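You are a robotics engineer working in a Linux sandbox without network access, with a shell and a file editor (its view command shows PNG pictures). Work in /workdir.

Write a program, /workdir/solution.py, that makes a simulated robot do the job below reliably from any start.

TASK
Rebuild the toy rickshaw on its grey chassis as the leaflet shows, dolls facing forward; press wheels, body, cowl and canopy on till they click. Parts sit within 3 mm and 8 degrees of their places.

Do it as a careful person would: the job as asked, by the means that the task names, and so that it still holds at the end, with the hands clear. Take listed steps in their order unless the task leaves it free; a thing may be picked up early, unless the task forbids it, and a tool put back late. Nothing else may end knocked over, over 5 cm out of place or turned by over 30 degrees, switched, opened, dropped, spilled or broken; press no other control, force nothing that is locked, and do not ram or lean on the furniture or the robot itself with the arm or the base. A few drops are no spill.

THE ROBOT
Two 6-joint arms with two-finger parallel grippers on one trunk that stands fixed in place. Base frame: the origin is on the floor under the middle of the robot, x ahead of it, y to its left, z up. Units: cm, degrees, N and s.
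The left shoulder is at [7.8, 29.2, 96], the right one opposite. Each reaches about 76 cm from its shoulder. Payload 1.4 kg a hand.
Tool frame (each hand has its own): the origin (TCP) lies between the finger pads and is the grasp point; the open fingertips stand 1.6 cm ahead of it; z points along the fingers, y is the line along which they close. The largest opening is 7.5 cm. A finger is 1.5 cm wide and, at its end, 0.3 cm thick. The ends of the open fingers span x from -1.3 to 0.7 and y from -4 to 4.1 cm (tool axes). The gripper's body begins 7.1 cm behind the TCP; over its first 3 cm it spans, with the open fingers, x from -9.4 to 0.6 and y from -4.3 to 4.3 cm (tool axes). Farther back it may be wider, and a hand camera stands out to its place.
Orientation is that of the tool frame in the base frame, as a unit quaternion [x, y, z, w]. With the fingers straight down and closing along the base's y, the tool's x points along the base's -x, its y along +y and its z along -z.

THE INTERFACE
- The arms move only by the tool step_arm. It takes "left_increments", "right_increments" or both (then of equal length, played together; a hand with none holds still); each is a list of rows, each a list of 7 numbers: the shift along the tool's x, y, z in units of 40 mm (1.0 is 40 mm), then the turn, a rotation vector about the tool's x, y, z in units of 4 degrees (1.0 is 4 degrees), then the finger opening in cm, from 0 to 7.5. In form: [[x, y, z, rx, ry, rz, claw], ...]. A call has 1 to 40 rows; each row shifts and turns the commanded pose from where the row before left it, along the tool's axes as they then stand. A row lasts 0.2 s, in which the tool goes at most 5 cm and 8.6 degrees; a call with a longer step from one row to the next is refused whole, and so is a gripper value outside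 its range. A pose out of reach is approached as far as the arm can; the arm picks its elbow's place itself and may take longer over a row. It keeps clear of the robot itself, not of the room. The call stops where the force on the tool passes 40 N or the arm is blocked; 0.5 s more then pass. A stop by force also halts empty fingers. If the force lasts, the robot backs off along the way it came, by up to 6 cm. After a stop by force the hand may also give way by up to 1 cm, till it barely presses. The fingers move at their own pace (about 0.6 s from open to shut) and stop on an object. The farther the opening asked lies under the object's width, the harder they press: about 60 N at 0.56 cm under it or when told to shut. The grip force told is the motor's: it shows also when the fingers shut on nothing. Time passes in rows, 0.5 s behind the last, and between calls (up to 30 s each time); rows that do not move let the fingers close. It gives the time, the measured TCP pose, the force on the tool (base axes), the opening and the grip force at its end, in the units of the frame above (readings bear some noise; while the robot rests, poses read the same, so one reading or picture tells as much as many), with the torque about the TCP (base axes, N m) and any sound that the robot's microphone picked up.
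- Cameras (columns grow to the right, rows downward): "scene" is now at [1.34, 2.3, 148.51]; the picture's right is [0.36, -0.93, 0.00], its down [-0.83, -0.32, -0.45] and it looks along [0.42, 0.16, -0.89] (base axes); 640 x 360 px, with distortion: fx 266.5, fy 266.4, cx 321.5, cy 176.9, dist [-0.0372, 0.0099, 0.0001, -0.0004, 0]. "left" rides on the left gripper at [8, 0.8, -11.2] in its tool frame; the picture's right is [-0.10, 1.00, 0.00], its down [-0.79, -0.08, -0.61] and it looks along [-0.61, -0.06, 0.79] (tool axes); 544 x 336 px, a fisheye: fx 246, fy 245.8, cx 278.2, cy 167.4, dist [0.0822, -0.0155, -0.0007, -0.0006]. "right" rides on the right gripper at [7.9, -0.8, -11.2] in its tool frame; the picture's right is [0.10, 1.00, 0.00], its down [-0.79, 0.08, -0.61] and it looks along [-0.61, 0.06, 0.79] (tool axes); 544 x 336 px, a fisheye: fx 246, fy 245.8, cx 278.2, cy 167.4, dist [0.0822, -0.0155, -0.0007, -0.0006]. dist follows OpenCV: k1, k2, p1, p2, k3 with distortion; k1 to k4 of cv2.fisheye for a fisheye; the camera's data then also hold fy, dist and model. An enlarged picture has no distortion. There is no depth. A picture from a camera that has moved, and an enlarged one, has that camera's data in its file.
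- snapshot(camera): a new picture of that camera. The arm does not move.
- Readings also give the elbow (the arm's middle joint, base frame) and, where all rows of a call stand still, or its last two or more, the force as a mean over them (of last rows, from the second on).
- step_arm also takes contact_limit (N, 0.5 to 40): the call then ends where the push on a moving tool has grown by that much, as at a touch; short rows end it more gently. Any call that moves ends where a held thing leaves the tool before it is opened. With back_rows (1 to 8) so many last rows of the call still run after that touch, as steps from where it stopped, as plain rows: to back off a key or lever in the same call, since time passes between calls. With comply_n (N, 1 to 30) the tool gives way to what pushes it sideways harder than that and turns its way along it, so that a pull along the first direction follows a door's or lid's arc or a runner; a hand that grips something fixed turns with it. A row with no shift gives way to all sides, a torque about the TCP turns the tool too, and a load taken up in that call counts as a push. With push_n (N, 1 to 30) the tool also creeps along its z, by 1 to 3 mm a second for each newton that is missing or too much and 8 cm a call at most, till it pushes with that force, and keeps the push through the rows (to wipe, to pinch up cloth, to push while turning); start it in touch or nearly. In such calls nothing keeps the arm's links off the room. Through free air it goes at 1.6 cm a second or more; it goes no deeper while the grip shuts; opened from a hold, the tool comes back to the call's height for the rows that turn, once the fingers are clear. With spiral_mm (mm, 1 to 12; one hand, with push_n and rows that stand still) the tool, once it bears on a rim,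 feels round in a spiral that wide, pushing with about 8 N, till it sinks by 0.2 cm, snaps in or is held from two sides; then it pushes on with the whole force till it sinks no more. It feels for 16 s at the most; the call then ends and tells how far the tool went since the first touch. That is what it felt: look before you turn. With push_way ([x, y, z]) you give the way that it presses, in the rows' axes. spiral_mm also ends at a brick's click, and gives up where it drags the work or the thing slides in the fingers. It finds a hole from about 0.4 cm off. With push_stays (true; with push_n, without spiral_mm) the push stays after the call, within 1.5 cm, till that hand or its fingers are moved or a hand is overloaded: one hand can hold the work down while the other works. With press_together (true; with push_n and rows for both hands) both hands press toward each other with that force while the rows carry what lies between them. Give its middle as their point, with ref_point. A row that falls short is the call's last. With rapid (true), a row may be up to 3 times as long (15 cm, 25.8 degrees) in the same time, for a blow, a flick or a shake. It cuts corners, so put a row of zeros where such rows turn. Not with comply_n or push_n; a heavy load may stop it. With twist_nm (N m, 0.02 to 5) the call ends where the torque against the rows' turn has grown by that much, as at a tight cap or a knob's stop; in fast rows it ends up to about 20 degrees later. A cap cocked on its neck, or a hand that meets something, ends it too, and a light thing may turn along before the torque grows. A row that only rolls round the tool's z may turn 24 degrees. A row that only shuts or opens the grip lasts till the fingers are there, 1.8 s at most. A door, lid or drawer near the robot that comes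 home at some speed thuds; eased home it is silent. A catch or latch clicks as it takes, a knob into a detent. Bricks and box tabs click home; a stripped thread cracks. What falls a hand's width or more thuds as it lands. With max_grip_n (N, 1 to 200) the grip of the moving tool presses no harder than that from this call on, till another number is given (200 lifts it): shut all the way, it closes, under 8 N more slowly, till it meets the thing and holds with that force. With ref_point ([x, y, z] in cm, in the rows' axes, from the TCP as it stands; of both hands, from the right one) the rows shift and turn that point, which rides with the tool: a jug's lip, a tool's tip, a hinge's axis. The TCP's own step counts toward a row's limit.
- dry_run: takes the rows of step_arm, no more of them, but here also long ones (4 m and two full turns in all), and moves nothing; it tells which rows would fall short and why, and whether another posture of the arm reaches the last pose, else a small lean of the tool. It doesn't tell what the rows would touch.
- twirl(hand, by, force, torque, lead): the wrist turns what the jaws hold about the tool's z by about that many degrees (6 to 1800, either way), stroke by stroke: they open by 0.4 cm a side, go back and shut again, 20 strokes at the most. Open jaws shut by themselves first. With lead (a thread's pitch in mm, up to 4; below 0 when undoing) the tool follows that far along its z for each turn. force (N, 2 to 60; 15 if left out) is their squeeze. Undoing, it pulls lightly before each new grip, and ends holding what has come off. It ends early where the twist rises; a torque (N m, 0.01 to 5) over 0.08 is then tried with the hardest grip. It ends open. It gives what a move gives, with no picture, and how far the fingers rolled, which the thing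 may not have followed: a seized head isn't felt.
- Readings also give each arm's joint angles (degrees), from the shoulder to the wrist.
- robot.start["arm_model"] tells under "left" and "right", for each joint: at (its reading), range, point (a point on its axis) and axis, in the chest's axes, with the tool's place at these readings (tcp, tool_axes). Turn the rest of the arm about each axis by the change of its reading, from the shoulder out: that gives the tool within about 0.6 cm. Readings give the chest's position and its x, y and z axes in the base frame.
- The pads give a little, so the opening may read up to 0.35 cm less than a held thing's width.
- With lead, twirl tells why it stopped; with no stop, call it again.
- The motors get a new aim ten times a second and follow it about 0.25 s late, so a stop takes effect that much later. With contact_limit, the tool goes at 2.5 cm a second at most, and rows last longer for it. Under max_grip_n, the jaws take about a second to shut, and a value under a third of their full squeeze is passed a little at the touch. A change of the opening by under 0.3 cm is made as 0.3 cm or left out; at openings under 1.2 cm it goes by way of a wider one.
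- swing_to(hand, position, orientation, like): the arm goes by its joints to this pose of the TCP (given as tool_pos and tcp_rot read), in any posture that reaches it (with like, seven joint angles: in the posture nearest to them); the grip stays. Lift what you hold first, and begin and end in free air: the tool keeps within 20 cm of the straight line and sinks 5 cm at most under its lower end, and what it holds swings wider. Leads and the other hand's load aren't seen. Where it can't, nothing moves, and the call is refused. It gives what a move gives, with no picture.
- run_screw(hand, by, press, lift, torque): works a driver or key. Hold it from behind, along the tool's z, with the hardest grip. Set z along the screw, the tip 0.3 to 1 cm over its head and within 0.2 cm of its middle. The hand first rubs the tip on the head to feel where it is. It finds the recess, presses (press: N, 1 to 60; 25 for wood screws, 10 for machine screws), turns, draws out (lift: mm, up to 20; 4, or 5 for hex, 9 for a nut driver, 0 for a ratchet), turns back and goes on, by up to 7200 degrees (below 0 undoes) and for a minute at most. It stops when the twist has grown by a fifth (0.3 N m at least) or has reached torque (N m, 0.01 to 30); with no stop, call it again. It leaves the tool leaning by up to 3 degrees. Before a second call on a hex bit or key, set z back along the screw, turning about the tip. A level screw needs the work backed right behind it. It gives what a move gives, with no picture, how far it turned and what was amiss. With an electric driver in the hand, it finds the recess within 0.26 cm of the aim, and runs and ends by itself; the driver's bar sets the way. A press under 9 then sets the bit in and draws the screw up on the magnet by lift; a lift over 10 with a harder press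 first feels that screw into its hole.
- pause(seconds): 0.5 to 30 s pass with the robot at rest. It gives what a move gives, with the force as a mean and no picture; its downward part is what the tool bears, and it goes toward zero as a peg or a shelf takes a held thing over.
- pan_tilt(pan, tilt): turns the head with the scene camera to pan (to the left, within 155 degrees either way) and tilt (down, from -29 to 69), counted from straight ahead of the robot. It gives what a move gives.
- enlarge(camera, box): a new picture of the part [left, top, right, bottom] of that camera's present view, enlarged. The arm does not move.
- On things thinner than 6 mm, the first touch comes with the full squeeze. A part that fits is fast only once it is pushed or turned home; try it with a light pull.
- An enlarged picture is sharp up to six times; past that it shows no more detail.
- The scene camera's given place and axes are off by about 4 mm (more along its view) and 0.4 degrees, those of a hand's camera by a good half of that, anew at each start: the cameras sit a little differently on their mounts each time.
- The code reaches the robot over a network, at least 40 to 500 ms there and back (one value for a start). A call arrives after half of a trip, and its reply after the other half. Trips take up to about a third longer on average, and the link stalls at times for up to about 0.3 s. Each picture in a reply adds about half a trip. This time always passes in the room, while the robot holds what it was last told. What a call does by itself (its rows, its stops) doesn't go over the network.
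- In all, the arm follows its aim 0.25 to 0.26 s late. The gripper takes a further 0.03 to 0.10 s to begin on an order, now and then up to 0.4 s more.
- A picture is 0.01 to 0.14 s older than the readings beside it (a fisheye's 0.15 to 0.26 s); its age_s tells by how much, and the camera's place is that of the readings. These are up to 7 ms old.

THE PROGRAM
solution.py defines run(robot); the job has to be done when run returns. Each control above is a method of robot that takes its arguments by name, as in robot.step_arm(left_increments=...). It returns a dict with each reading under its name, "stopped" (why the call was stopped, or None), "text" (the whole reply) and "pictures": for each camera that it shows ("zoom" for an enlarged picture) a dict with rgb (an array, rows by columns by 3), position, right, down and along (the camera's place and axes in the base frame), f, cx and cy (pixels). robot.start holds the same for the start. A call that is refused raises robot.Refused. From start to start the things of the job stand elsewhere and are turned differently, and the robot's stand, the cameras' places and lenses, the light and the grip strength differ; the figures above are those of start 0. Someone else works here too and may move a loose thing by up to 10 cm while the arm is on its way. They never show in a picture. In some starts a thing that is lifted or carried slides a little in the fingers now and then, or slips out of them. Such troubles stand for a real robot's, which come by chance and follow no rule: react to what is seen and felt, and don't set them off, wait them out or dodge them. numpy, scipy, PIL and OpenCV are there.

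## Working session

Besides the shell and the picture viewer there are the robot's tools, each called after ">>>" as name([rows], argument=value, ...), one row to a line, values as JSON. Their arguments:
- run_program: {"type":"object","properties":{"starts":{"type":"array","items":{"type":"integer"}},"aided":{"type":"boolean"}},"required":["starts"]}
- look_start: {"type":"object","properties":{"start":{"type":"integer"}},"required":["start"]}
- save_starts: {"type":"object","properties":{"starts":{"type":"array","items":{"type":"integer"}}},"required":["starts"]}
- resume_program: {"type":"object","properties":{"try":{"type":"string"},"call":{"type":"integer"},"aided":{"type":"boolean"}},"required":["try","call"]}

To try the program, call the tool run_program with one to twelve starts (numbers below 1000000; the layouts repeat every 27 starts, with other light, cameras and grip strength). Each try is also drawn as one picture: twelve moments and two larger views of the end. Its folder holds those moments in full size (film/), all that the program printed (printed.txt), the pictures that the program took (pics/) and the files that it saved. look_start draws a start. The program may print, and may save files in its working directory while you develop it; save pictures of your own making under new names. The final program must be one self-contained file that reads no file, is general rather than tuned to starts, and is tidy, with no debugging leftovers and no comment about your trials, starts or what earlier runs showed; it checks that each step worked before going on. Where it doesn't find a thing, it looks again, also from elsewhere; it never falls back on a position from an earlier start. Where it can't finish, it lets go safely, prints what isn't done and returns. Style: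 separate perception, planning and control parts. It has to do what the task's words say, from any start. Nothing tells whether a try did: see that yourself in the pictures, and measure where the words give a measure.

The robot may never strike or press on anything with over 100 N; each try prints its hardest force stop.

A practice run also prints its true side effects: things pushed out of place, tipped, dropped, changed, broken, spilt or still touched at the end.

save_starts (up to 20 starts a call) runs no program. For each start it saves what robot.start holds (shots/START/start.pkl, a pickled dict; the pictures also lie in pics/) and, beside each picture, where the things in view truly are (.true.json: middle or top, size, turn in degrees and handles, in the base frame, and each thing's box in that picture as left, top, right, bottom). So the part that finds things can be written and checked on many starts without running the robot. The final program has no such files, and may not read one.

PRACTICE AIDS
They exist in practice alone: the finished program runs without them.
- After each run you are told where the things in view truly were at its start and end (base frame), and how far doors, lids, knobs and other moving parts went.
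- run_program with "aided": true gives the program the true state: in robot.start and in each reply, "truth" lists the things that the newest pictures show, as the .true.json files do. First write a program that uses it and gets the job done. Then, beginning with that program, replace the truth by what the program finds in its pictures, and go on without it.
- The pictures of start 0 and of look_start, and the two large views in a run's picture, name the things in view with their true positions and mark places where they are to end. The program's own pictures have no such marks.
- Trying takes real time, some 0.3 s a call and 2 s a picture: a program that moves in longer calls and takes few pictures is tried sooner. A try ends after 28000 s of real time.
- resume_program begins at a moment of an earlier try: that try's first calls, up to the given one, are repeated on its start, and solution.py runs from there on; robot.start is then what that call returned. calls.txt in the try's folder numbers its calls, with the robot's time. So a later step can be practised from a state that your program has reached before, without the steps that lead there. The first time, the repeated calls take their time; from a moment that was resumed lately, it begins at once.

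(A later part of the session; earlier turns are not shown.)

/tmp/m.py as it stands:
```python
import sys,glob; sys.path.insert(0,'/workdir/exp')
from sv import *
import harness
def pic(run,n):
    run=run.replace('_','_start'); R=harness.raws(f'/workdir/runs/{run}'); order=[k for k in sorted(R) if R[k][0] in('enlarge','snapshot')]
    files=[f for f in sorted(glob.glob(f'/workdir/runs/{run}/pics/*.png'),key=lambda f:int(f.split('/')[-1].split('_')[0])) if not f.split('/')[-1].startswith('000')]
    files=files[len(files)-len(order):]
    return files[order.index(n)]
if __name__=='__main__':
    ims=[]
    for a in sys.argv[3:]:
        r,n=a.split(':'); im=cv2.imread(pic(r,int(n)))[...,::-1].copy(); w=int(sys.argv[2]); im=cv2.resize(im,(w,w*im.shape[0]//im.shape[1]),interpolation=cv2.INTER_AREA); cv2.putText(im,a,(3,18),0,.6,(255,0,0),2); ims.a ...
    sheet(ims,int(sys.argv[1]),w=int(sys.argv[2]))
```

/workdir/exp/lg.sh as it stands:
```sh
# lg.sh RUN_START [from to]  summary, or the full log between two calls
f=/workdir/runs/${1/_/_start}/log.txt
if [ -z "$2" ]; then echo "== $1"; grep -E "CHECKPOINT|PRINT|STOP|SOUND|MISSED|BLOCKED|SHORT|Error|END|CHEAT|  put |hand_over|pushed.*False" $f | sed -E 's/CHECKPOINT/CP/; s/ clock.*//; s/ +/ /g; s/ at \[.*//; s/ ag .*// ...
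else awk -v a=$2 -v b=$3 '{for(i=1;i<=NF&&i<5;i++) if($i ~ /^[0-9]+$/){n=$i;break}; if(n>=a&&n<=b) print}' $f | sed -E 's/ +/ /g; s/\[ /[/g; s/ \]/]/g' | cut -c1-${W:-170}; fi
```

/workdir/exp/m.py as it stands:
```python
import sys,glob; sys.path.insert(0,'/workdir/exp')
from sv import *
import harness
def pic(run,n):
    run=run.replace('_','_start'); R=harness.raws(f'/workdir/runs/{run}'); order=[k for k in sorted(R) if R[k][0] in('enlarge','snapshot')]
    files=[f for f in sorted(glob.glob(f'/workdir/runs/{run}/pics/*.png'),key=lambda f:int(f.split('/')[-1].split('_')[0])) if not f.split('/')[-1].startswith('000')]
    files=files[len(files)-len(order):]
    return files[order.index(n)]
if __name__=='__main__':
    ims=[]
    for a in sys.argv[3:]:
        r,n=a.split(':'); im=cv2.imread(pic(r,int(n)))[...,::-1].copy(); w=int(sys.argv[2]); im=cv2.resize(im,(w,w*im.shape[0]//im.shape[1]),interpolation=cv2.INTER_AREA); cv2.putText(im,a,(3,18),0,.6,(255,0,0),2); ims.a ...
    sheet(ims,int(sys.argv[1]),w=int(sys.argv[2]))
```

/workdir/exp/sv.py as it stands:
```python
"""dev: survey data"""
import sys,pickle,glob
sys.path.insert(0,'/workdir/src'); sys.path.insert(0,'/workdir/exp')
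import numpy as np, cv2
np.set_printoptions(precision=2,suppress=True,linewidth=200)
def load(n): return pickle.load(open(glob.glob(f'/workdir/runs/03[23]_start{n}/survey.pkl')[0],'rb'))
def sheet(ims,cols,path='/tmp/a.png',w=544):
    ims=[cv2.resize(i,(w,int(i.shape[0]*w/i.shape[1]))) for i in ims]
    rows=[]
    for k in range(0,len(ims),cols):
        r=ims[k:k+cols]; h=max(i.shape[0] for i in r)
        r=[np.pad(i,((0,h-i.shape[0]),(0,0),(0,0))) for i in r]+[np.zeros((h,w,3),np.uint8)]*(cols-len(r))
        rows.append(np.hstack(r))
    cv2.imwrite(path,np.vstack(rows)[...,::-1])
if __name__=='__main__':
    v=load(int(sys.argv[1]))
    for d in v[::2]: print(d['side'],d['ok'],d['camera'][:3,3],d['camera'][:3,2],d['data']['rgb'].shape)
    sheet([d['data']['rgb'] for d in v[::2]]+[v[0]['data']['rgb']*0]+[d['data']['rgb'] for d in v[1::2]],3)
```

```bash
cd /workdir; W=220 bash exp/lg.sh 045_57 870 918 | cut -c1-220; cat /tmp/c.py
```

```text
 grip 872 left 0 -> 5.62 51.9 [0.5 -0.2 0.6]
 see 874 l canopy ag 0.85 ext 34 sur 1.0 [0.09 0.01 0.01 0.29 -0.26 -0.22]
 view 876 right True [51.27 -21.71 86.01]
 see 877 l canopy ag 0.85 0.86 0.90 ext 33 sur 0.4 [0.01 0. 0.01 0.05 -0.03 -0.08]
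 see 878 r chassis ag 0.79 0.79 0.79 ext 84 sur 1.4 [-0.28 0.03 -0.12 0.11 0.29 0.08]
 see 878 r seat ag 0.97 ext 6 sur 1.7 [-0.06 -0.14 -0.05 -0.05 -0.09 0.16]
 see 878 r driver ag 0.92 ext 16 sur 1.2 [0.03 0.04 0.02 0.01 0.16 0.37]
 see 878 r bench ag 1.00 ext 3 sur 0.1 [0. 0. 0. -0. 0.01 -0.02]
 see 878 r passenger ag 0.85 ext 15 sur 0.5 [0.01 -0. 0.01 0.04 0.07 0.39]
 see 878 r handlebar MISSED ag 0.15 ext 5 sur 0.4 [-0. 0. 0. 0. 0. -0.]
 see 880 l chassis ag 0.74 0.78 0.81 ext 6 sur 0.6 [-0.14 -0.03 -0.01 -0.01 0.13 0.02]
 see 880 l canopy ag 0.86 ext 33 sur 0.2 [0. -0. 0.01 -0.01 0.01 -0.]
 see 881 r chassis ag 0.76 0.78 0.79 ext 75 sur 1.1 [0.01 -0. -0.01 0.02 -0.01 0.02]
 see 881 r canopy ag 0.80 0.84 0.83 ext 45 sur 2.0 [0.06 0.09 0.03 -0.31 0.13 -0.6]
 CANOPY 881 [-0.25 0.01 3.96 -0.26 -2.18 -0.84] sea y0 ben y0 han [-3.8 -5.5 -4.1] y-47 t180 dri y2 pas y-2 can [-0.2 -0. 3.9] y-1
 see 884 l chassis ag 0.72 0.72 0.71 ext 6 sur 0.9 [0.01 0.08 0.01 0.09 -0. 0.01]
 see 884 l canopy ag 0.85 ext 33 sur 0.2 [-0. -0. -0. 0.02 0.02 -0.]
 see 885 r chassis ag 0.77 0.77 0.78 ext 72 sur 2.3 [0.04 -0.04 0.01 -0.08 -0.05 0.03]
 see 885 r canopy ag 0.79 0.80 0.79 ext 48 sur 1.2 [0.03 0.03 -0.03 -0.05 -0.07 -0.13]
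 CANOPY 885 [-0.31 0.01 2.56 0.04 -0.17 -0.08] sea y0 ben y0 han [-3.8 -5.5 -4.1] y-47 t180 dri y2 pas y-2 can [-0.2 -0. 2.5] y0 t2
 see 892 l chassis ag 0.62 0.82 0.82 ext 4 sur 0.4 [-0.01 -0.03 -0. -0.01 0. -0.01]
 see 892 l canopy ag 0.84 0.85 0.86 ext 33 sur 0.2 [-0. 0. -0. -0.01 0.02 0.]
 see 893 r chassis ag 0.78 0.78 0.78 ext 77 sur 2.3 [0.07 -0.05 0.03 -0.06 -0.04 0.1]
 see 893 r canopy ag 0.73 0.74 0.77 ext 43 sur 2.6 [-0. 0.01 0.04 0.2 -0.25 -0.09]
 CANOPY 893 [-0.31 -0.03 0.68 -0.03 -0.51 -0.] sea y0 ben y0 han [-3.8 -5.5 -4.1] y-47 t180 dri y2 pas y-2 can [-0.2 -0. 0.6] y0 t2
 see 898 l chassis ag 0.82 0.96 0.83 ext 2 sur 0.6 [-0.01 0.03 0.01 0.02 0.01 0.01]
 see 898 l canopy ag 0.84 0.92 0.83 ext 33 sur 0.1 [-0. 0. -0. -0. 0.01 0.]
 see 899 r chassis ag 0.79 0.76 0.76 ext 71 sur 0.7 [0.01 -0. -0. 0.01 0.01 0.02]
 see 899 r canopy ag 0.71 0.70 0.75 ext 45 sur 1.9 [-0. 0.01 0.04 0.1 -0.12 -0.04]
 CANOPY 899 [-0.2 0.02 0.8 0.06 0.22 0.06] sea y0 ben y0 han [-3.8 -5.5 -4.1] y-47 t180 dri y2 pas y-3 can [-0.1 -0. 0.7] y0 t3
 grip 903 left 6.92 -> 6.91 0.1 [0.5 0.1 -0.2]
 see 904 l chassis ag 0.57 0.78 0.77 ext 3 sur 0.6 [-0. 0.04 0.01 0.02 -0.03 0.27]
 see 904 l canopy ag 0.93 ext 29 sur 0.9 [0.01 -0.18 -0.12 1.89 -0.38 -0.25]
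 see 905 r chassis ag 0.79 0.78 0.78 ext 73 sur 0.5 [0.01 0.01 -0.01 0.05 -0.04 0.07]
 see 905 r canopy ag 0.71 ext 50 sur 1.7 [-0.01 0.03 -0.06 0.85 -0.18 -0.17]
 CANOPY 905 [-0.09 -0. 0.37 2.77 1.65 -0.29] sea [-0.3 0.1 -0.] y1 ben y1 han [-3.7 -5.5 -4.1] y-46 t180 dri y3 pas y-2 can [-0. -0.3 0.3] y1 t3
 see 909 l chassis MISSED ag 0.00 0.00 0.00 ext 2 sur 0.0 [0. -0. 0. -0. 0. 0.]
 see 909 l canopy ag 0.95 ext 31 sur 1.1 [-0.1 0.22 -0.12 -2.78 -1.71 -0.15]
 see 910 r chassis ag 0.78 0.78 0.77 ext 72 sur 0.4 [0. 0. 0.01 0.08 0.01 0.11]
 see 910 r canopy ag 0.76 ext 43 sur 1.7 [0.04 0.03 -0.05 0.28 -0.38 -0.13]
 CANOPY 910 [-0.04 0.1 0.22 0.21 -0.42 -0.61] sea [-0.3 0.1 -0.] y1 ben y1 han [-3.7 -5.5 -4.1] y-46 t180 dri y3 pas y-2 can y1
 see 913 l chassis hidden ag 0.00 ext 0 sur 0.0 [-0. 0. 0. -0. 0. -0.]
 see 913 r chassis ag 0.85 0.84 0.83 ext 32 sur 0.9 [0. -0. 0. -0.14 -0.01 0.03]
 verify 913 handlebar MISSED 0.00/0 0.15/5 0.00/0 0.57/7
 see 913 r driver ag 0.95 ext 16 sur 0.5 [0.01 0. -0. 0.1 0.08 0.57]
 see 913 l driver hidden ag 0.00 ext 0 sur 0.0 [-0. 0. -0. -0. 0. 0.]
 verify 913 driver True 0.00/0 0.95/16 0.95/16 0.00/0
 verify 913 passenger None 0.00/0 0.00/0
 SEATS 913 sea 0.03/0 ben 0.04/0 han LOST 0.08/0 dri 0.05/2 pas 0.06/1 can 0.24/1 TRUE sea [-0.3 0.1 -0.] y1 ben y1 han [-3.7 -5.5 -4.1] y-46 t180 dri y3 pas y-2 can y1
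PRINT 913 Trying to mount the canopy: the handlebar does not sit right
CHECKPOINT mount_the_handlebar call 913 clock 1279.3 cpu 216
 view 914 left True [46.77 27.22 89.13]
 view 916 right True [46.74 -14.74 88.74]
 see 918 l chassis ag 0.85 0.85 0.85 ext 37 sur 1.0 [-0.16 0.1 -0.04 0.13 0.04 -0.13]
 see 918 r chassis ag 0.85 ext 39 sur 1.0 [-0.14 -0.02 0.11 -0.19 0.07 -0.21]
 verify 918 handlebar MISSED 0.20/7 0.16/5 0.49/6 0.30/5
 MOVED 918 handlebar False [11.11 0. 4.35 0. -0. 0.] sea [-0.3 0.1 -0.] y1 ben y1 han [-3.7 -5.5 -4.1] y-46 t180 dri y3 pas y-2 can y1
import re,glob,sys
for f in sorted(glob.glob('/workdir/runs/04[24]_start*/log.txt')):
    L=open(f).read().split('\n'); prev=None
    for i,l in enumerate(L):
        if 'CANOPY' in l:
            v=[float(x) for x in re.search(r'\[([^\]]*)\]',l)[1].split()]
            if prev and prev[0][2]>0.55 and v[2]<0.55 and prev[0][2]<1:
                seg=L[prev[1]:i]; g=[j for j,x in enumerate(seg) if 'grip' in x]
                ch=[re.sub(r' +',' ',x[x.index('['):]) for x in seg if 'see' in x and 'chassis' in x]
                print(f.split('/')[-2][-7:],l.split()[1],'from',prev[0][:3],'to',v[:3],'veh',ch[0],re.search(r'han.*?dri',l)[0][3:-3], 'calls',int(l.split()[1])-prev[2])
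            prev=(v,i,int(l.split()[1]))
        if 'SOUND' in l and prev and 'snap' in l:
            nx=[x for x in L[i:] if 'SEATS' in x][0]; ch=[re.sub(r' +',' ',x[x.index('['):]) for x in L[i:] if 'see' in x and 'chassis' in x][0]
            F=[x for x in L[i:i+2] if 'F [' in x][0]
            print('      click at',prev[0],'veh',ch,re.search(r'TRUE.*?(han.*?)dri',nx)[1],re.sub(r' +',' ',F[F.index('F ['):])); prev=None
```

```bash
cd /workdir; W=250 bash exp/lg.sh 045_57 725 870 | grep -vE "^ see.*(True|ag 0\.[789])" | cut -c1-220 | head -70; cat exp/tr.py | head -30
```

```text
 push 729 driver off [0.07 -0.04 0.94 0.06 -0.28 0.01]
 730 [-0.03 -0.07 0.85 0.18 -0.16 -0.01] F [0.4 0.19 -0.7]
 731 [0.05 -0.14 0.56 0.07 -0.27 0.13] F [2.05 -1.56 -0.51]
 732 [-0.06 -0.04 0.4 -0.3 0.07 0.18] F [1.47 -0.75 -0.51]
 733 [0.01 -0.02 0.07 -0.07 0.2 0.05] F [-0.11 -0.3 -0.5]
 734 [0.01 -0.03 -0.01 -0.07 0.2 0.12] F [2.48 -1.28 3.68]
 735 [0.05 -0.02 0.03 -0.09 0.31 0.03] F [1.27 -1.14 0.59]
 pushed 735 True
 grip 737 left 2.77 -> 2.76 0.1 [0.1 -0.1 -0.7]
 verify 740 driver True 0.93/16 0.86/15 0.93/16 0.88/14
 verify 740 handlebar True 0.91/10 0.96/5 0.91/10 0.96/5
 SEATS 740 sea 0.03/0 ben 0.02/0 han 0.06/0 dri 0.03/1 TRUE sea y0 ben y1 han y0 dri y1
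CHECKPOINT mount_the_passenger call 740 clock 1048.2 cpu 193
 view 743 left True [50.96 19.91 84.99]
 view 745 left True [58.35 15.75 84.86]
 COMPARE 746 map [0.4 -0.2 -0.1] -0.4 LOST
 take 746 passenger left w 1.78 at [-0.12 0.07 0.92] z [-0.61 0.35 -0.71] x [0.61 -0.35 -0.71] 
 grip 756 left 0 -> 1.66 52.2 [-1.2 0.1 0.4]
 view 760 right True [40.89 -17.82 85.29]
 see 767 l bench ag 0.69 ext 7 sur 0.4 [-0.01 -0. 0. 0.08 -0. -0.01]
 see 773 l bench ag 0.65 ext 6 sur 0.5 [-0. -0. 0.01 0.05 -0. 0.]
 push 778 passenger off [0.01 -0. 0.94 -0. -0.21 0.18]
 779 [0.03 0.05 0.77 0.14 0.28 0.16] F [-0.61 -0.58 0.71]
 780 [-0.01 0.08 0.72 0.14 0.28 0.16] F [-0.32 -0.79 0.31]
 781 [0.03 0.1 0.53 0.14 0.28 -0.05] F [0.29 -0.61 0.8]
 782 [0.07 0.02 0.38 0.04 0.16 0.17] F [-0.81 -0.47 0.21]
 783 [0.02 0.09 0.17 0.04 0.05 -0.17] F [0.22 0.49 -0.2]
 784 [-0.02 0.05 -0.03 0.01 -0.05 -0.18] F [-0.72 -0.38 -0.49]
 785 [-0.15 0.08 -0.05 0.15 0.28 -0.05] F [0.91 -0.43 1.79]
 786 [-0.17 0.13 -0.09 0.36 0.22 -0.16] F [1.7 -1.15 3.69]
 787 [-0.17 0.19 0.01 0.7 0.65 -0.26] F [0.6 0.08 -0.01]
 pushed 787 True
 grip 789 left 2.2 -> 2.16 0.1 [-0.1 -0.4 -0.2]
 verify 792 passenger True 0.80/17 0.89/16 0.84/16 0.94/16
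 verify 792 driver True 0.96/12 0.93/5 0.96/12 0.92/5
 verify 792 handlebar None 1.00/2 0.00/0
 SEATS 792 sea 0.03/0 ben 0.03/0 han 0.06/0 dri 0.05/1 pas 0.04/8 TRUE sea y0 ben y1 han y-9 dri y0 pas y9
PRINT 792 Trying to mount the passenger: the passenger does not sit right
CHECKPOINT mount_the_passenger call 792 clock 1112.9 cpu 201
 COMPARE 792 map [0.5 -0.1 -0.1] -0.5 handlebar [-0. 0. 0.] y9 t1; LOST
 make_way 794 right
 get_free 794 right
 view 796 left True [41.03 14.88 89.12]
 view 798 left True [39.32 2.56 88.87]
 COMPARE 799 map [0.5 -0.1 -0.1] -0.5 handlebar [-0. 0. 0.] y9 t1; LOST
 take 799 passenger left w 1.78 at [-0.05 0. 0.89] z [-0.45 0. -0.89] x [0.89 -0. -0.45] 
 see 801 l bench ag 0.58 ext 10 sur 0.8 [-0.1 -0.01 -0.05 0.09 0.07 0.11]
 grip 807 left 0 -> 1.68 52.7 [1.1 -1.6 0.1]
 view 811 right True [41.2 -18.12 85.39]
 see 813 r handlebar MISSED ag 0.14 ext 5 sur 0.1 [0. 0. -0. -0. -0. -0.]
 see 815 l bench ag 0.64 ext 11 sur 0.8 [-0.01 0.01 0. -0.08 -0.02 -0.04]
 see 819 l bench ag 0.59 ext 9 sur 0.9 [-0. 0.01 0. -0.06 0. -0.05]
 see 825 l bench MISSED ag 0.54 ext 9 sur 0.6 [0. -0. 0. -0. 0. 0.]
 push 830 passenger off [-0.16 0.09 1.12 0.22 0.29 -0.09]
 831 [-0.06 0.01 0.94 0.11 0.18 0.] F [-0.6 0.51 -0.69]
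 832 [0.03 -0.07 0.72 -0.22 -0.29 0.04] F [1.66 -1.44 -0.42]
 833 [0.07 -0.07 0.44 0.03 -0.07 0.09] F [-1.98 1.05 -0.48]
 834 [0.01 -0.06 0.32 0.03 0.07 0.11] F [0.77 -0.92 -0.51]
 835 [-0.05 -0.02 0.18 -0.03 -0.07 -0.01] F [2.85 -1.57 -1.03]
 836 [-0.04 -0.02 -0.02 -0.03 -0.07 0.01] F [-0.72 -0.18 -1.09]
 837 [-0.14 -0.02 -0.07 -0. 0.18 0.14] F [0.34 -0.1 4.1]
 838 [-0.13 -0.02 0.01 0. 0.18 0.05] F [1.48 -0.74 -0.72]
 pushed 838 True
 grip 840 left 2.77 -> 2.76 0.1 [0.4 -1.1 0.6]
 verify 843 passenger True 0.93/20 0.81/14 0.93/20 0.81/14
 see 843 r driver ag 1.00 ext 6 sur 0.3 [0.01 0. 0. 0.01 0.05 -0.02]
 verify 843 driver True 0.95/10 1.00/6 0.95/10 1.00/6
 verify 843 handlebar None 0.00/0 0.00/0
 SEATS 843 sea 0.03/0 ben 0.04/0 han 0.07/0 dri 0.05/1 pas 0.06/2 TRUE sea y0 ben y0 han [-3.8 -5.5 -4.1] y-47 t180 dri y2 pas y-2
CHECKPOINT mount_the_canopy call 843 clock 1174.5 cpu 205
"""tr.py RUN_START NAME [from]: changes of the true pose of a part relative to the chassis"""
import sys; sys.path.insert(0,'/workdir/exp')
from rp import *
d='/workdir/runs/'+sys.argv[1].replace('_','_start'); name=sys.argv[2]; last=None; ln=0
for v in stream(d+'/views.pkl'):
    T={NAMES.get(t['name']):t for t in v['truth'] or []}
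    if v['n']<int(sys.argv[3]) or name not in T or 'chassis' not in T: continue
    a,c=T[name],T['chassis']; now=np.r_[apply(inv(true_pose(c,CHASSIS)),np.array(a['centre'])),wrap(a['yaw']-c['yaw'],180),a['tilt'],c['tilt']]
    if last is None or np.abs((now-last)/[.13,.13,.13,1.5,1.5,1.5]).max()>1: print(f"(same till {ln}) {v['n']}",now.round(1),end=' | '); last=now
    ln=v['n']
print()
```

```bash
cd /workdir; python exp/tr.py 045_57 handlebar 735; python exp/tr.py 045_57 passenger 776; sed -n '780,815p' runs/045_start57/calls.txt | cut -c1-200; W=250 bash exp/lg.sh 045_57 799 813
```

```text
(same till 0) 739 [11.  -0.1  4.4  0.   0.   0. ] | (same till 774) 791 [11.  -0.   4.4 -9.   0.   0. ] | (same till 803) 809 [ 11.1   0.    4.4 -45.    0.    0. ] | (same till 826) 842 [  7.3  -5.5   0.3 -47.  180.    0. ] | (same till 993) 1000 [  7.5  -5.5   0.3 -46.  180.    0. ] | 
(same till 0) 791 [2.4 0.1 5.4 9.  0.  0. ] | (same till 803) 809 [2.1 0.1 7.8 6.  0.  0. ] | (same till 809) 812 [ 2.6  0.1  8.8 -2.   0.   0. ] | (same till 813) 815 [ 2.6 -0.   7.7 -2.   0.   0. ] | (same till 816) 819 [ 2.5  0.1  6.5 -1.   0.   0. ] | (same till 820) 825 [ 2.3  0.1  6.2 -1.   0.   0. ] | (same till 826) 842 [ 2.2  0.1  5.4 -2.   0.   0. ] | 
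780 1102.2 s step_arm
781 1103.1 s step_arm
782 1104.1 s step_arm
783 1105.0 s step_arm
784 1105.9 s step_arm
785 1106.8 s step_arm
786 1107.8 s step_arm
787 1108.7 s step_arm
788 1109.6 s step_arm
789 1111.0 s step_arm
790 1112.9 s step_arm
791 1113.1 s enlarge
792 1113.5 s enlarge
793 1116.0 s step_arm
794 1116.9 s step_arm
795 1119.8 s step_arm
796 1121.4 s step_arm
797 1121.7 s enlarge
798 1125.0 s step_arm
799 1125.2 s enlarge
800 1128.1 s step_arm
801 1128.3 s enlarge
802 1130.3 s step_arm
803 1130.5 s enlarge
804 1132.6 s step_arm
805 1134.0 s step_arm
806 1135.3 s step_arm
807 1136.4 s step_arm
808 1138.3 s step_arm
809 1138.5 s enlarge
810 1140.2 s step_arm
811 1143.9 s step_arm
812 1144.1 s enlarge
813 1144.4 s enlarge
814 1146.7 s step_arm
815 1146.9 s enlarge
 see 799 l passenger ag 0.97 ext 21 sur 0.6 [0. -0.05 0.1 0.14 -0.07 -0.48]
 see 799 l passenger ag 0.97 ext 19 sur 0.2 [-0.02 -0. -0.01 0.01 -0.04 0.06]
 COMPARE 799 map [0.5 -0.1 -0.1] -0.5 handlebar [-0. 0. 0.] y9 t1; LOST
 take 799 passenger left w 1.78 at [-0.05 0. 0.89] z [-0.45 0. -0.89] x [0.89 -0. -0.45] 
 see 801 l passenger ag 0.95 ext 18 sur 0.5 [-0.02 -0.08 -0.02 0.03 -0.12 0.06]
 see 801 l bench ag 0.58 ext 10 sur 0.8 [-0.1 -0.01 -0.05 0.09 0.07 0.11]
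 see 803 l passenger ag 0.93 ext 18 sur 0.5 [0.01 -0.01 -0.02 -0.1 -0.05 0.13]
 grip 807 left 0 -> 1.68 52.7 [1.1 -1.6 0.1]
 see 809 l passenger ag 0.96 ext 16 sur 1.9 [-0.13 -0.01 0.13 0.1 -0.2 0.17]
 view 811 right True [41.2 -18.12 85.39]
 see 812 l passenger ag 0.96 ext 16 sur 0.2 [-0.02 0. -0.01 -0.02 -0.27 -0.16]
 see 813 r chassis ag 0.77 0.75 0.74 ext 88 sur 2.5 [-0.22 0.06 -0.08 -0.02 0.35 1.01]
 see 813 r seat ag 0.94 ext 4 sur 1.3 [-0.07 -0.07 -0.02 -0.06 -0.09 0.15]
 see 813 r driver ag 0.97 ext 16 sur 1.8 [-0.08 -0.05 -0. -0.04 -0.18 0.42]
 see 813 r bench ag 0.89 ext 9 sur 0.3 [-0. -0. 0. -0.05 -0.01 -0.04]
 see 813 r handlebar MISSED ag 0.14 ext 5 sur 0.1 [0. 0. -0. -0. -0. -0.]
```

```bash
cd /workdir; python exp/m.py 3 520 045_57:774 045_57:791 045_57:792 045_57:809 045_57:813 045_57:826 045_57:842 045_57:843 045_57:878
```

```text
(no output)
```

View /tmp/a.png

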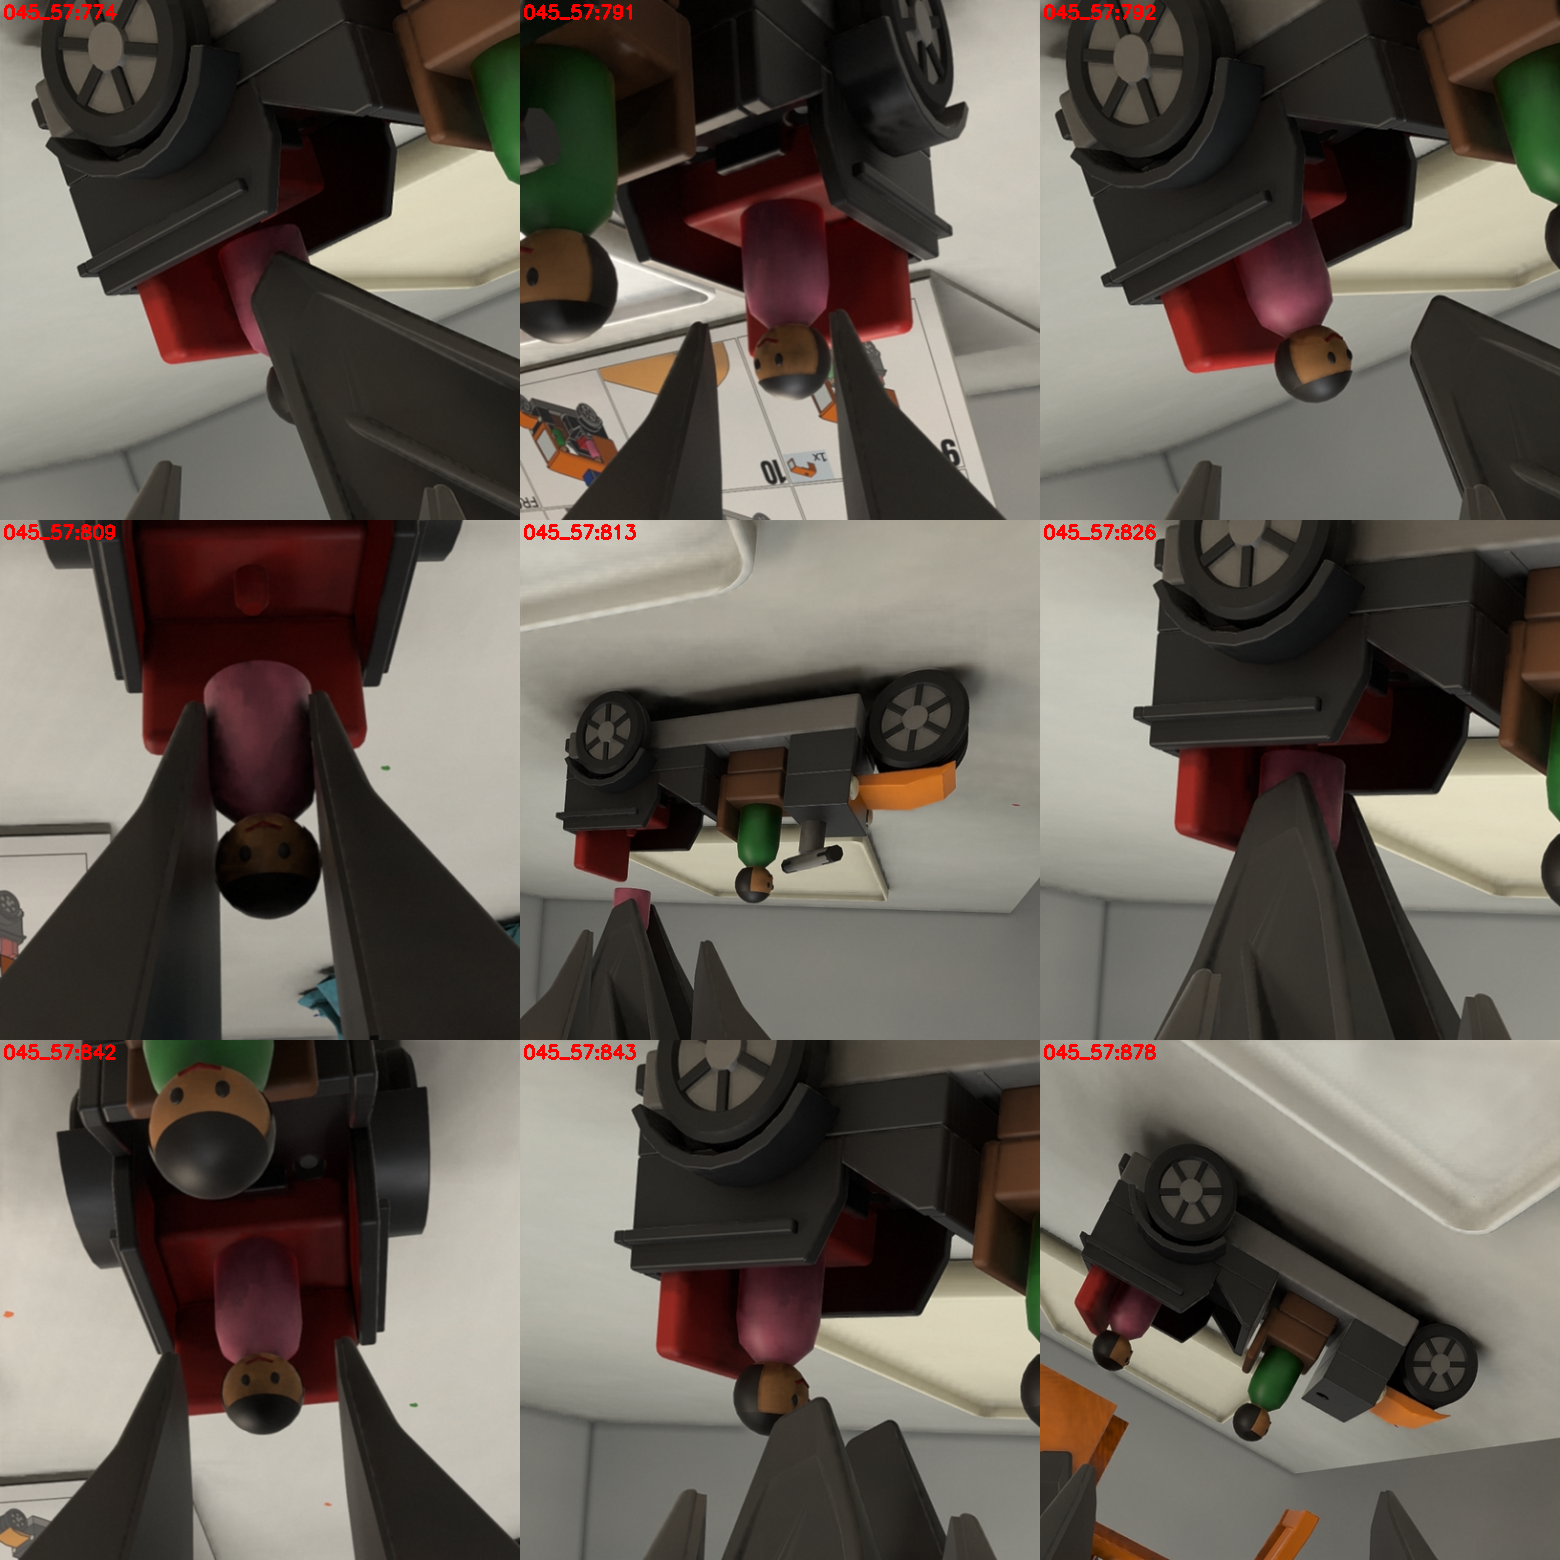

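```bash
cd /workdir; for f in runs/04[245]_start*/log.txt; do echo -n "$(echo $f | sed 's/runs.//; s/_start/_/; s/.log.txt//') "; grep -E "SEATS|X built" $f | sed '/X built/,$d' | grep "TRUE.*han" | sed -E 's/.*SEATS +([0-9]+).*TRUE.*han (\[[^]]*\] )?(y-?[0-9]+)( t[0-9]+)?(.*)/\1:\2\3\4|\5/' | awk -F'|' '{n=gsub(/(dri|pas|can|sui)/,"",$2); printf "%s(%d) ",$1,n}'; echo; done
```

```text
042_10 773:[-0.3 -0.7  0.2] y0 t10(0) 822:[-0.3 -0.6  0.2] y1 t10(1) 869:[-0.3 -0.6  0.2] y1 t10(2) 906:[-0.3 -0.6  0.2] y1 t10(3) 920:[-0.3 -0.5  0.2] y1 t10(3) 953:[-0.2 -0.6  0.2] y1 t10(4) 
042_11 522:y-1(0) 566:y-1(0) 616:y-1(0) 663:y-1(1) 710:y-1(2) 753:y-1(3) 771:y-1(3) 807:y-1(4) 
042_5 618:y1(0) 687:y1(1) 763:y1(2) 829:y1(3) 843:y1(3) 876:y0(4) 
042_7 623:y0(0) 694:y1(1) 738:y0(2) 847:y0(3) 864:y0(3) 901:y0(4) 
042_8 593:y0(0) 635:y0(1) 680:y0(2) 831:y-1(3) 846:[-0.2  0.   0.1] y0(3) 882:y0(4) 
042_9 659:y-1(0) 706:y-3(0) 769:y-3(1) 809:y-3(2) 859:y-3(3) 876:y-3(3) 909:y-3(4) 
044_27 584:[-0.2 -0.   0.1] y0(0) 652:y0(1) 695:y0(2) 741:[-0.6 -0.   0.4] y-2 t36(3) 763:[-0.6  0.   0.4] y-3 t31(3) 768:[-0.6  0.   0.4] y-3 t31(3) 880:[-0.7  0.1  0.4] y-4 t33(4) 
044_28 540:y-1(0) 603:y-1(1) 675:y0(2) 804:y0(3) 820:y0(3) 865:y0(4) 
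044_29 662:y-1(0) 736:y-1(1) 789:y-1(2) 831:[ 0.1 -0.2  0.2] y-12 t18(3) 836:[ 0.1 -0.2  0.2] y-12 t18(3) 1216:y-15(2) 1254:y0(2) 1292:y0(3) 1308:y14(3) 1342:y14(4) 
044_30 
044_31 574:y-1(0) 640:y-1(1) 679:y0(2) 752:y0(3) 767:y11(3) 799:y11(4) 
044_33 620:y0(0) 668:y0(1) 716:y0(2) 775:y0(3) 791:y0(3) 833:y0(4) 
045_12 553:y1(0) 616:y1(1) 665:y0(2) 711:y0(3) 751:y1(3) 841:y0(3) 857:y0(3) 907:y0(4) 
045_13 628:y0(0) 696:y0(1) 743:y0(2) 849:y0(3) 902:y0(3) 951:y0(3) 968:y0(3) 1003:y0(4) 
045_14 789:y-2(0) 857:y-2(1) 907:y-2(2) 964:y-2(3) 1017:y-2(3) 1078:y-2(3) 1098:y-2(3) 1134:y-2(4) 
045_15 625:y-1(0) 696:y-1(1) 745:y-1(2) 815:y-1(3) 860:y-1(3) 1037:y0(3) 1101:y0(2) 1143:y0(3) 1161:y0(3) 1199:y0(4) 
045_16 585:y0(0) 646:y0(1) 692:y0(2) 740:y0(3) 790:y1(3) 849:y1(3) 865:y1(3) 904:y1(4) 
045_57 668:y0(0) 740:y0(1) 792:y-9(2) 843:[-3.8 -5.5 -4.1] y-47 t180(2) 913:[-3.7 -5.5 -4.1] y-46 t180(3) 
```

```bash
cd /workdir; cat src/parts.py | sed -n '1,141p' | cut -c1-200 | grep -nE "SEAT|BENCH|DRIVER|PASSENGER|HANDLEBAR|doll|SUITCASE|COWL" ; cat src/rig.py
```

```text
34:def doll(colour):
65:COWL = Shape([
70:SEAT = Shape([box(1.2, 1.49, (0, 1.99), "brown", 0.08), box((-1.49, -1.11), 1.49, (0.92, 3.2), "brown", 0.12),
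73:BENCH = Shape([box((-1.83, 1.06), 2.05, (0, 1.3), "red", 0.16), box((-1.83, -1.12), 2.05, (1.27, 4.03), "red", 0.22),
77:HANDLEBAR = Shape([lathe([(0.15, -0.9), (0.245, -0.77), (0.245, 0)], "steel", sides=12, trust=0.5),
82:DRIVER, PASSENGER = doll("green"), doll("pink")
105:SUITCASE = Shape([box(1.9, 1.3, (0, 1.59), "blue", 0.1), box((1.24, 1.58), 1.315, (0.06, 1.62), "strap"),
import itertools
import numpy as np
from geo import *
from kin import *
from belief import *
from parts import *
from plan import moved, GROUND


class Trouble(Exception):
    """A step did not go as it should."""


class Thing(Frame):
    """Something with a shape that lies on the table, sits on another thing or is in a hand."""

    def __init__(self, rig, name, shape):
        super().__init__(rig.belief, None, np.eye(4), 0, 0)
        self.rig, self.name, self.shape = rig, name, shape
        self.found, self.sure, self.failures = False, True, []
        rig.things.append(self)

    @property
    def middle(self):
        return apply(self.pose, self.shape.middle)

    @property
    def holder(self):
        """The hand that carries it, if any."""
        if isinstance(self.parent, Thing):
            return self.parent.holder
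        return next((hand for hand in self.rig.hands if hand.tool is self.parent), None)

    @property
    def members(self):
        """The thing and all that sits on it."""
        return [self, *(m for thing in self.rig.things if thing.parent is self and thing.found for m in thing.members)]

    def upright_frame(self):
        """A frame at its middle with the room's axes, in its own frame."""
        return inv(self.pose) @ pose(self.middle)

    def play(self, cm, degrees):
        """The covariance of a slide by about so much, between the pads or on what it stands on."""
        if isinstance(self.parent, Wrist):
            return spread((cm, cm / 5, cm), (degrees / 4, degrees, degrees / 4), inv(self.local))
        return spread((cm, cm, cm / 4), (degrees / 4, degrees / 4, degrees), self.upright_frame())

    def free_spin(self):
        """The turn of a round thing about its axis that lines its x-z plane up with how it lies or is held."""
        if not self.shape.round or not (self.holder or abs(self.pose[2, 2]) < 0.7):
            return np.eye(4)
        return turn("z", heading(self.local[1]) - 90 if self.holder else heading(self.pose[2]))

    def misses(self, hand, grasps):
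        """What it costs that grasps like these have failed before."""
        return sum((4.0 * (who is hand) * ((angle_between(grasps, failed) < 20) & (norm((grasps - failed)[:, :3, 3]) < 1.2))
                    for who, failed in self.failures), np.zeros(len(grasps)))


class Hand:
    """One arm with its gripper and camera. Poses given to it are true poses, as far as the belief knows them."""

    def __init__(self, rig, side):
        self.rig, self.side, start = rig, side, rig.reply
        self.chain, self.lens = Chain(start, side), Picture(start["pictures"][side])
        self.tool = Wrist(rig.belief, self.chain, *self.reading())
        self.mount = inv(self.tool.read) @ self.lens.pose
        self.camera = Frame(rig.belief, self.tool, self.mount, 0.25, 0.3)
        self.aim, self.claw, self.gripped = self.tool.read, min(7.5, self.width), 0.0
        self.tool.shape = gripper(round(self.width, 2))

    def reading(self):
        reply = self.rig.reply
        read = pose(reply[self.side + "_tool_pos"], Rotation.from_quat(reply[self.side + "_tcp_rot"]).as_matrix())
        return read, np.array(reply[self.side + "_joint angles"])[JOINTS]

    @property
    def width(self):
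        return self.rig.reply[self.side + "_width"]

    @property
    def force(self):
        return np.array(self.rig.reply[self.side + "_contact_force"])

    @property
    def joints(self):
        """The true joint angles."""
        return self.tool.true_joints

    @property
    def load(self):
        return next((thing for thing in self.rig.things if thing.parent is self.tool), None)

    def load_spheres(self):
        if self.load is None:
            return None
        return np.vstack([moved(inv(self.tool.pose) @ member.pose, member.shape.skin) for member in self.load.members])

    def solve(self, goal):
        """The true joint angles of a pose, and how far the motors are from their ends there."""
        joints = self.chain.inverse(goal)
        return joints, self.chain.leeway(joints - np.degrees(self.tool.errors[:6]))

    def steps(self, poses, cm=4.0, degrees=8.0):
        """Steps that lead through poses by no more than so much each."""
        way = [self.tool.read, *map(self.tool.as_read, poses)]
        marks = np.cumsum([0] + [max(norm((b - a)[:3, 3]) / cm, angle_between(a, b) / degrees, 1e-6)
                                 for a, b in zip(way, way[1:])])
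        stops = np.interp(np.linspace(0, marks[-1], int(np.ceil(marks[-1])) + 1), marks, np.arange(len(way)))
        legs = np.minimum(stops.astype(int), len(way) - 2)
        way = [blend(way[leg], way[leg + 1], stop - leg) for leg, stop in zip(legs, stops)]
        return [pose_twist(inv(a) @ b) for a, b in zip(way, way[1:])]

    def steps_to_aim(self, aim, cm=1.0):
        """Steps that bring the commanded pose to `aim`, wherever the tool is."""
        count = int(max(norm((aim - self.aim)[:3, 3]) / cm, angle_between(aim, self.aim) / 6)) + 1
        way = [blend(self.aim, aim, s) for s in np.linspace(0, 1, count + 1)]
        return [pose_twist(inv(a) @ b) for a, b in zip(way, way[1:])]

    def move(self, *poses, cm=4.0, degrees=8.0, still=0, **options):
        return self.rig.drive({self: self.steps(poses, cm, degrees)}, still, **options)

    def miss(self, goal):
        return apart(goal, self.tool.pose)

    def creep(self, goal, within, tries=4):
        """Moves up to a pose till the readings say that the tool is there; tells whether nothing was in the way."""
        free = self.force
        for _ in range(tries):
            if self.miss(goal) < within:
                break
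            slack = inv(self.tool.read) @ self.aim
            stopped = self.move(goal, cm=1, degrees=4, still=2, contact_limit=8)
            if stopped or abs(self.force - free)[2] > 3.2 or norm(self.force - free) > 7:
                self.rig.drive({self: self.steps_to_aim(self.tool.read @ slack)})
                return False
        return self.miss(goal) < 0.3

    def grip(self, width):
        self.claw = min(width, 7.5)
        self.rig.drive({self: []}, 1)

    def rest(self):
        """Waits till the arm is still; stretched out, it swings on after a move."""
        for _ in range(5):
            before = self.tool.read
            self.rig.call("pause", seconds=0.5)
            if apart(before, self.tool.read) < 0.05:
                break

    def picture(self, point=None, radius=None):
        """A picture taken at rest: the whole view, or what lies within `radius` of a point, enlarged."""
        if self.joints[2] < 48:
            self.rest()
        if point is None:
            return Picture(self.rig.call("snapshot", camera=self.side)["pictures"][self.side])
        local = apply(inv(self.camera.pose), point)
        half = np.clip(1.05 * self.lens.focal[0] * np.arctan(radius / norm(local)), 45, 167)
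        middle = np.clip(self.lens.pixels(local), half, self.lens.size - half)
        box = [int(v) for v in (*(middle - half), *(middle + half))]
        return Picture(self.rig.call("enlarge", camera=self.side, box=box)["pictures"]["zoom"])


class Rig:
    """The robot, and what is believed about it and the things."""

    def __init__(self, robot):
        self.robot, self.reply, self.belief, self.things = robot, robot.start, Belief(), []
        self.hands = [Hand(self, side) for side in ("left", "right")]
        self.table = Frame(self.belief, None, shift(z=USUAL_TABLE_HEIGHT), (0, 0, 1.5), 0)
        self.ground = np.minimum(GROUND[..., 0] - 32, 52 - np.abs(GROUND[..., 1]))
        self.site, self.disturbed, self.fences = None, False, [(UNSEEN, self.table.pose)]
        self.clicks = self.pops = 0  # how often parts were heard to go on and to come off
        self.cramps = 0  # how often the robot has lately found its arms too near each other

    def other(self, hand):
        return self.hands[hand is self.hands[0]]

    @property
    def level(self):
        return self.table.pose[2, 3]

    @property
    def berth(self):
        """How far the arms keep apart where they can."""
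        return min(5.5 + self.cramps, 8.5)

    @property
    def scenery(self):
        free = [thing for thing in self.things if thing.found and not isinstance(thing.parent, Thing)]
        return [*(member for thing in free for member in thing.members), *(hand.tool for hand in self.hands)]

    def call(self, control, ways=(), **arguments):
        """Uses a control and takes in its readings; `ways` are the hands with the poses that they are to pass."""
        try:
            reply = getattr(self.robot, control)(**arguments)
        except self.robot.Refused as refusal:
            raise Trouble(f"{control} was refused: {refusal}")
        cramped = "meet the other arm" in reply["text"] or any(not np.any(span) for key, span in reply.items() if "allow a turn" in key)
        self.reply = {**self.reply, **reply, "stopped": reply.get("stopped") or cramped or "out of reach" in reply["text"]}
        self.cramps += cramped
        heard = str(reply.get("heard"))
        self.clicks += "snap" in heard or "click" in heard
        self.pops += "pop" in heard
        for hand in self.hands if "left_tool_pos" in reply else ():
            hand.tool.moved_to(*hand.reading(), () if self.reply["stopped"] else dict(ways).get(hand, ()))
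            hand.tool.shape = gripper(round(hand.width, 2))
        return self.reply

    def drive(self, moves, still=0, **options):
        """Plays the steps of one hand or of both together, then some still rows. Tells why it stopped, if it did."""
        count, stopped = max(map(len, moves.values())) + still, None
        moves = {hand: np.vstack([*steps, np.zeros((count - len(steps), 6))]) for hand, steps in moves.items()}
        for start in range(0, count, 40):
            rows, shifts = {}, {}
            for hand, steps in moves.items():
                steps = steps[start:start + 40]
                rows[hand.side + "_increments"] = [[*row, float(hand.claw)] for row in (steps / ROW_UNITS).tolist()]
                shifts[hand] = np.array(list(itertools.accumulate(map(twist_pose, steps), np.matmul)))
            ways = [(hand, hand.tool.read @ shifts[hand]) for hand in moves]
            stopped = self.call("step_arm", ways, **rows, **options)["stopped"]
            for hand in moves:
                hand.aim = hand.tool.read if stopped else hand.aim @ shifts[hand][-1]
            self._mind_loads(moves, stopped)
            if stopped:
                break
        return stopped

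    def _mind_loads(self, moving, stopped):
        """Notes what has slipped out of a hand."""
        for hand in self.hands:
            thing = hand.load
            left = hand in moving and len(moving) == 1 and "left the tool" in str(stopped)
            if thing and hand.claw == 0 and (left or hand.width < max(hand.gripped - 0.9, hand.gripped / 2)):
                thing.attach(self.table)
                thing.found = False
                raise Trouble(f"the {thing.name} slipped out of the {hand.side} hand")


USUAL_TABLE_HEIGHT = 74.0
ROW_UNITS = np.repeat([4, np.radians(4)], 3)
```

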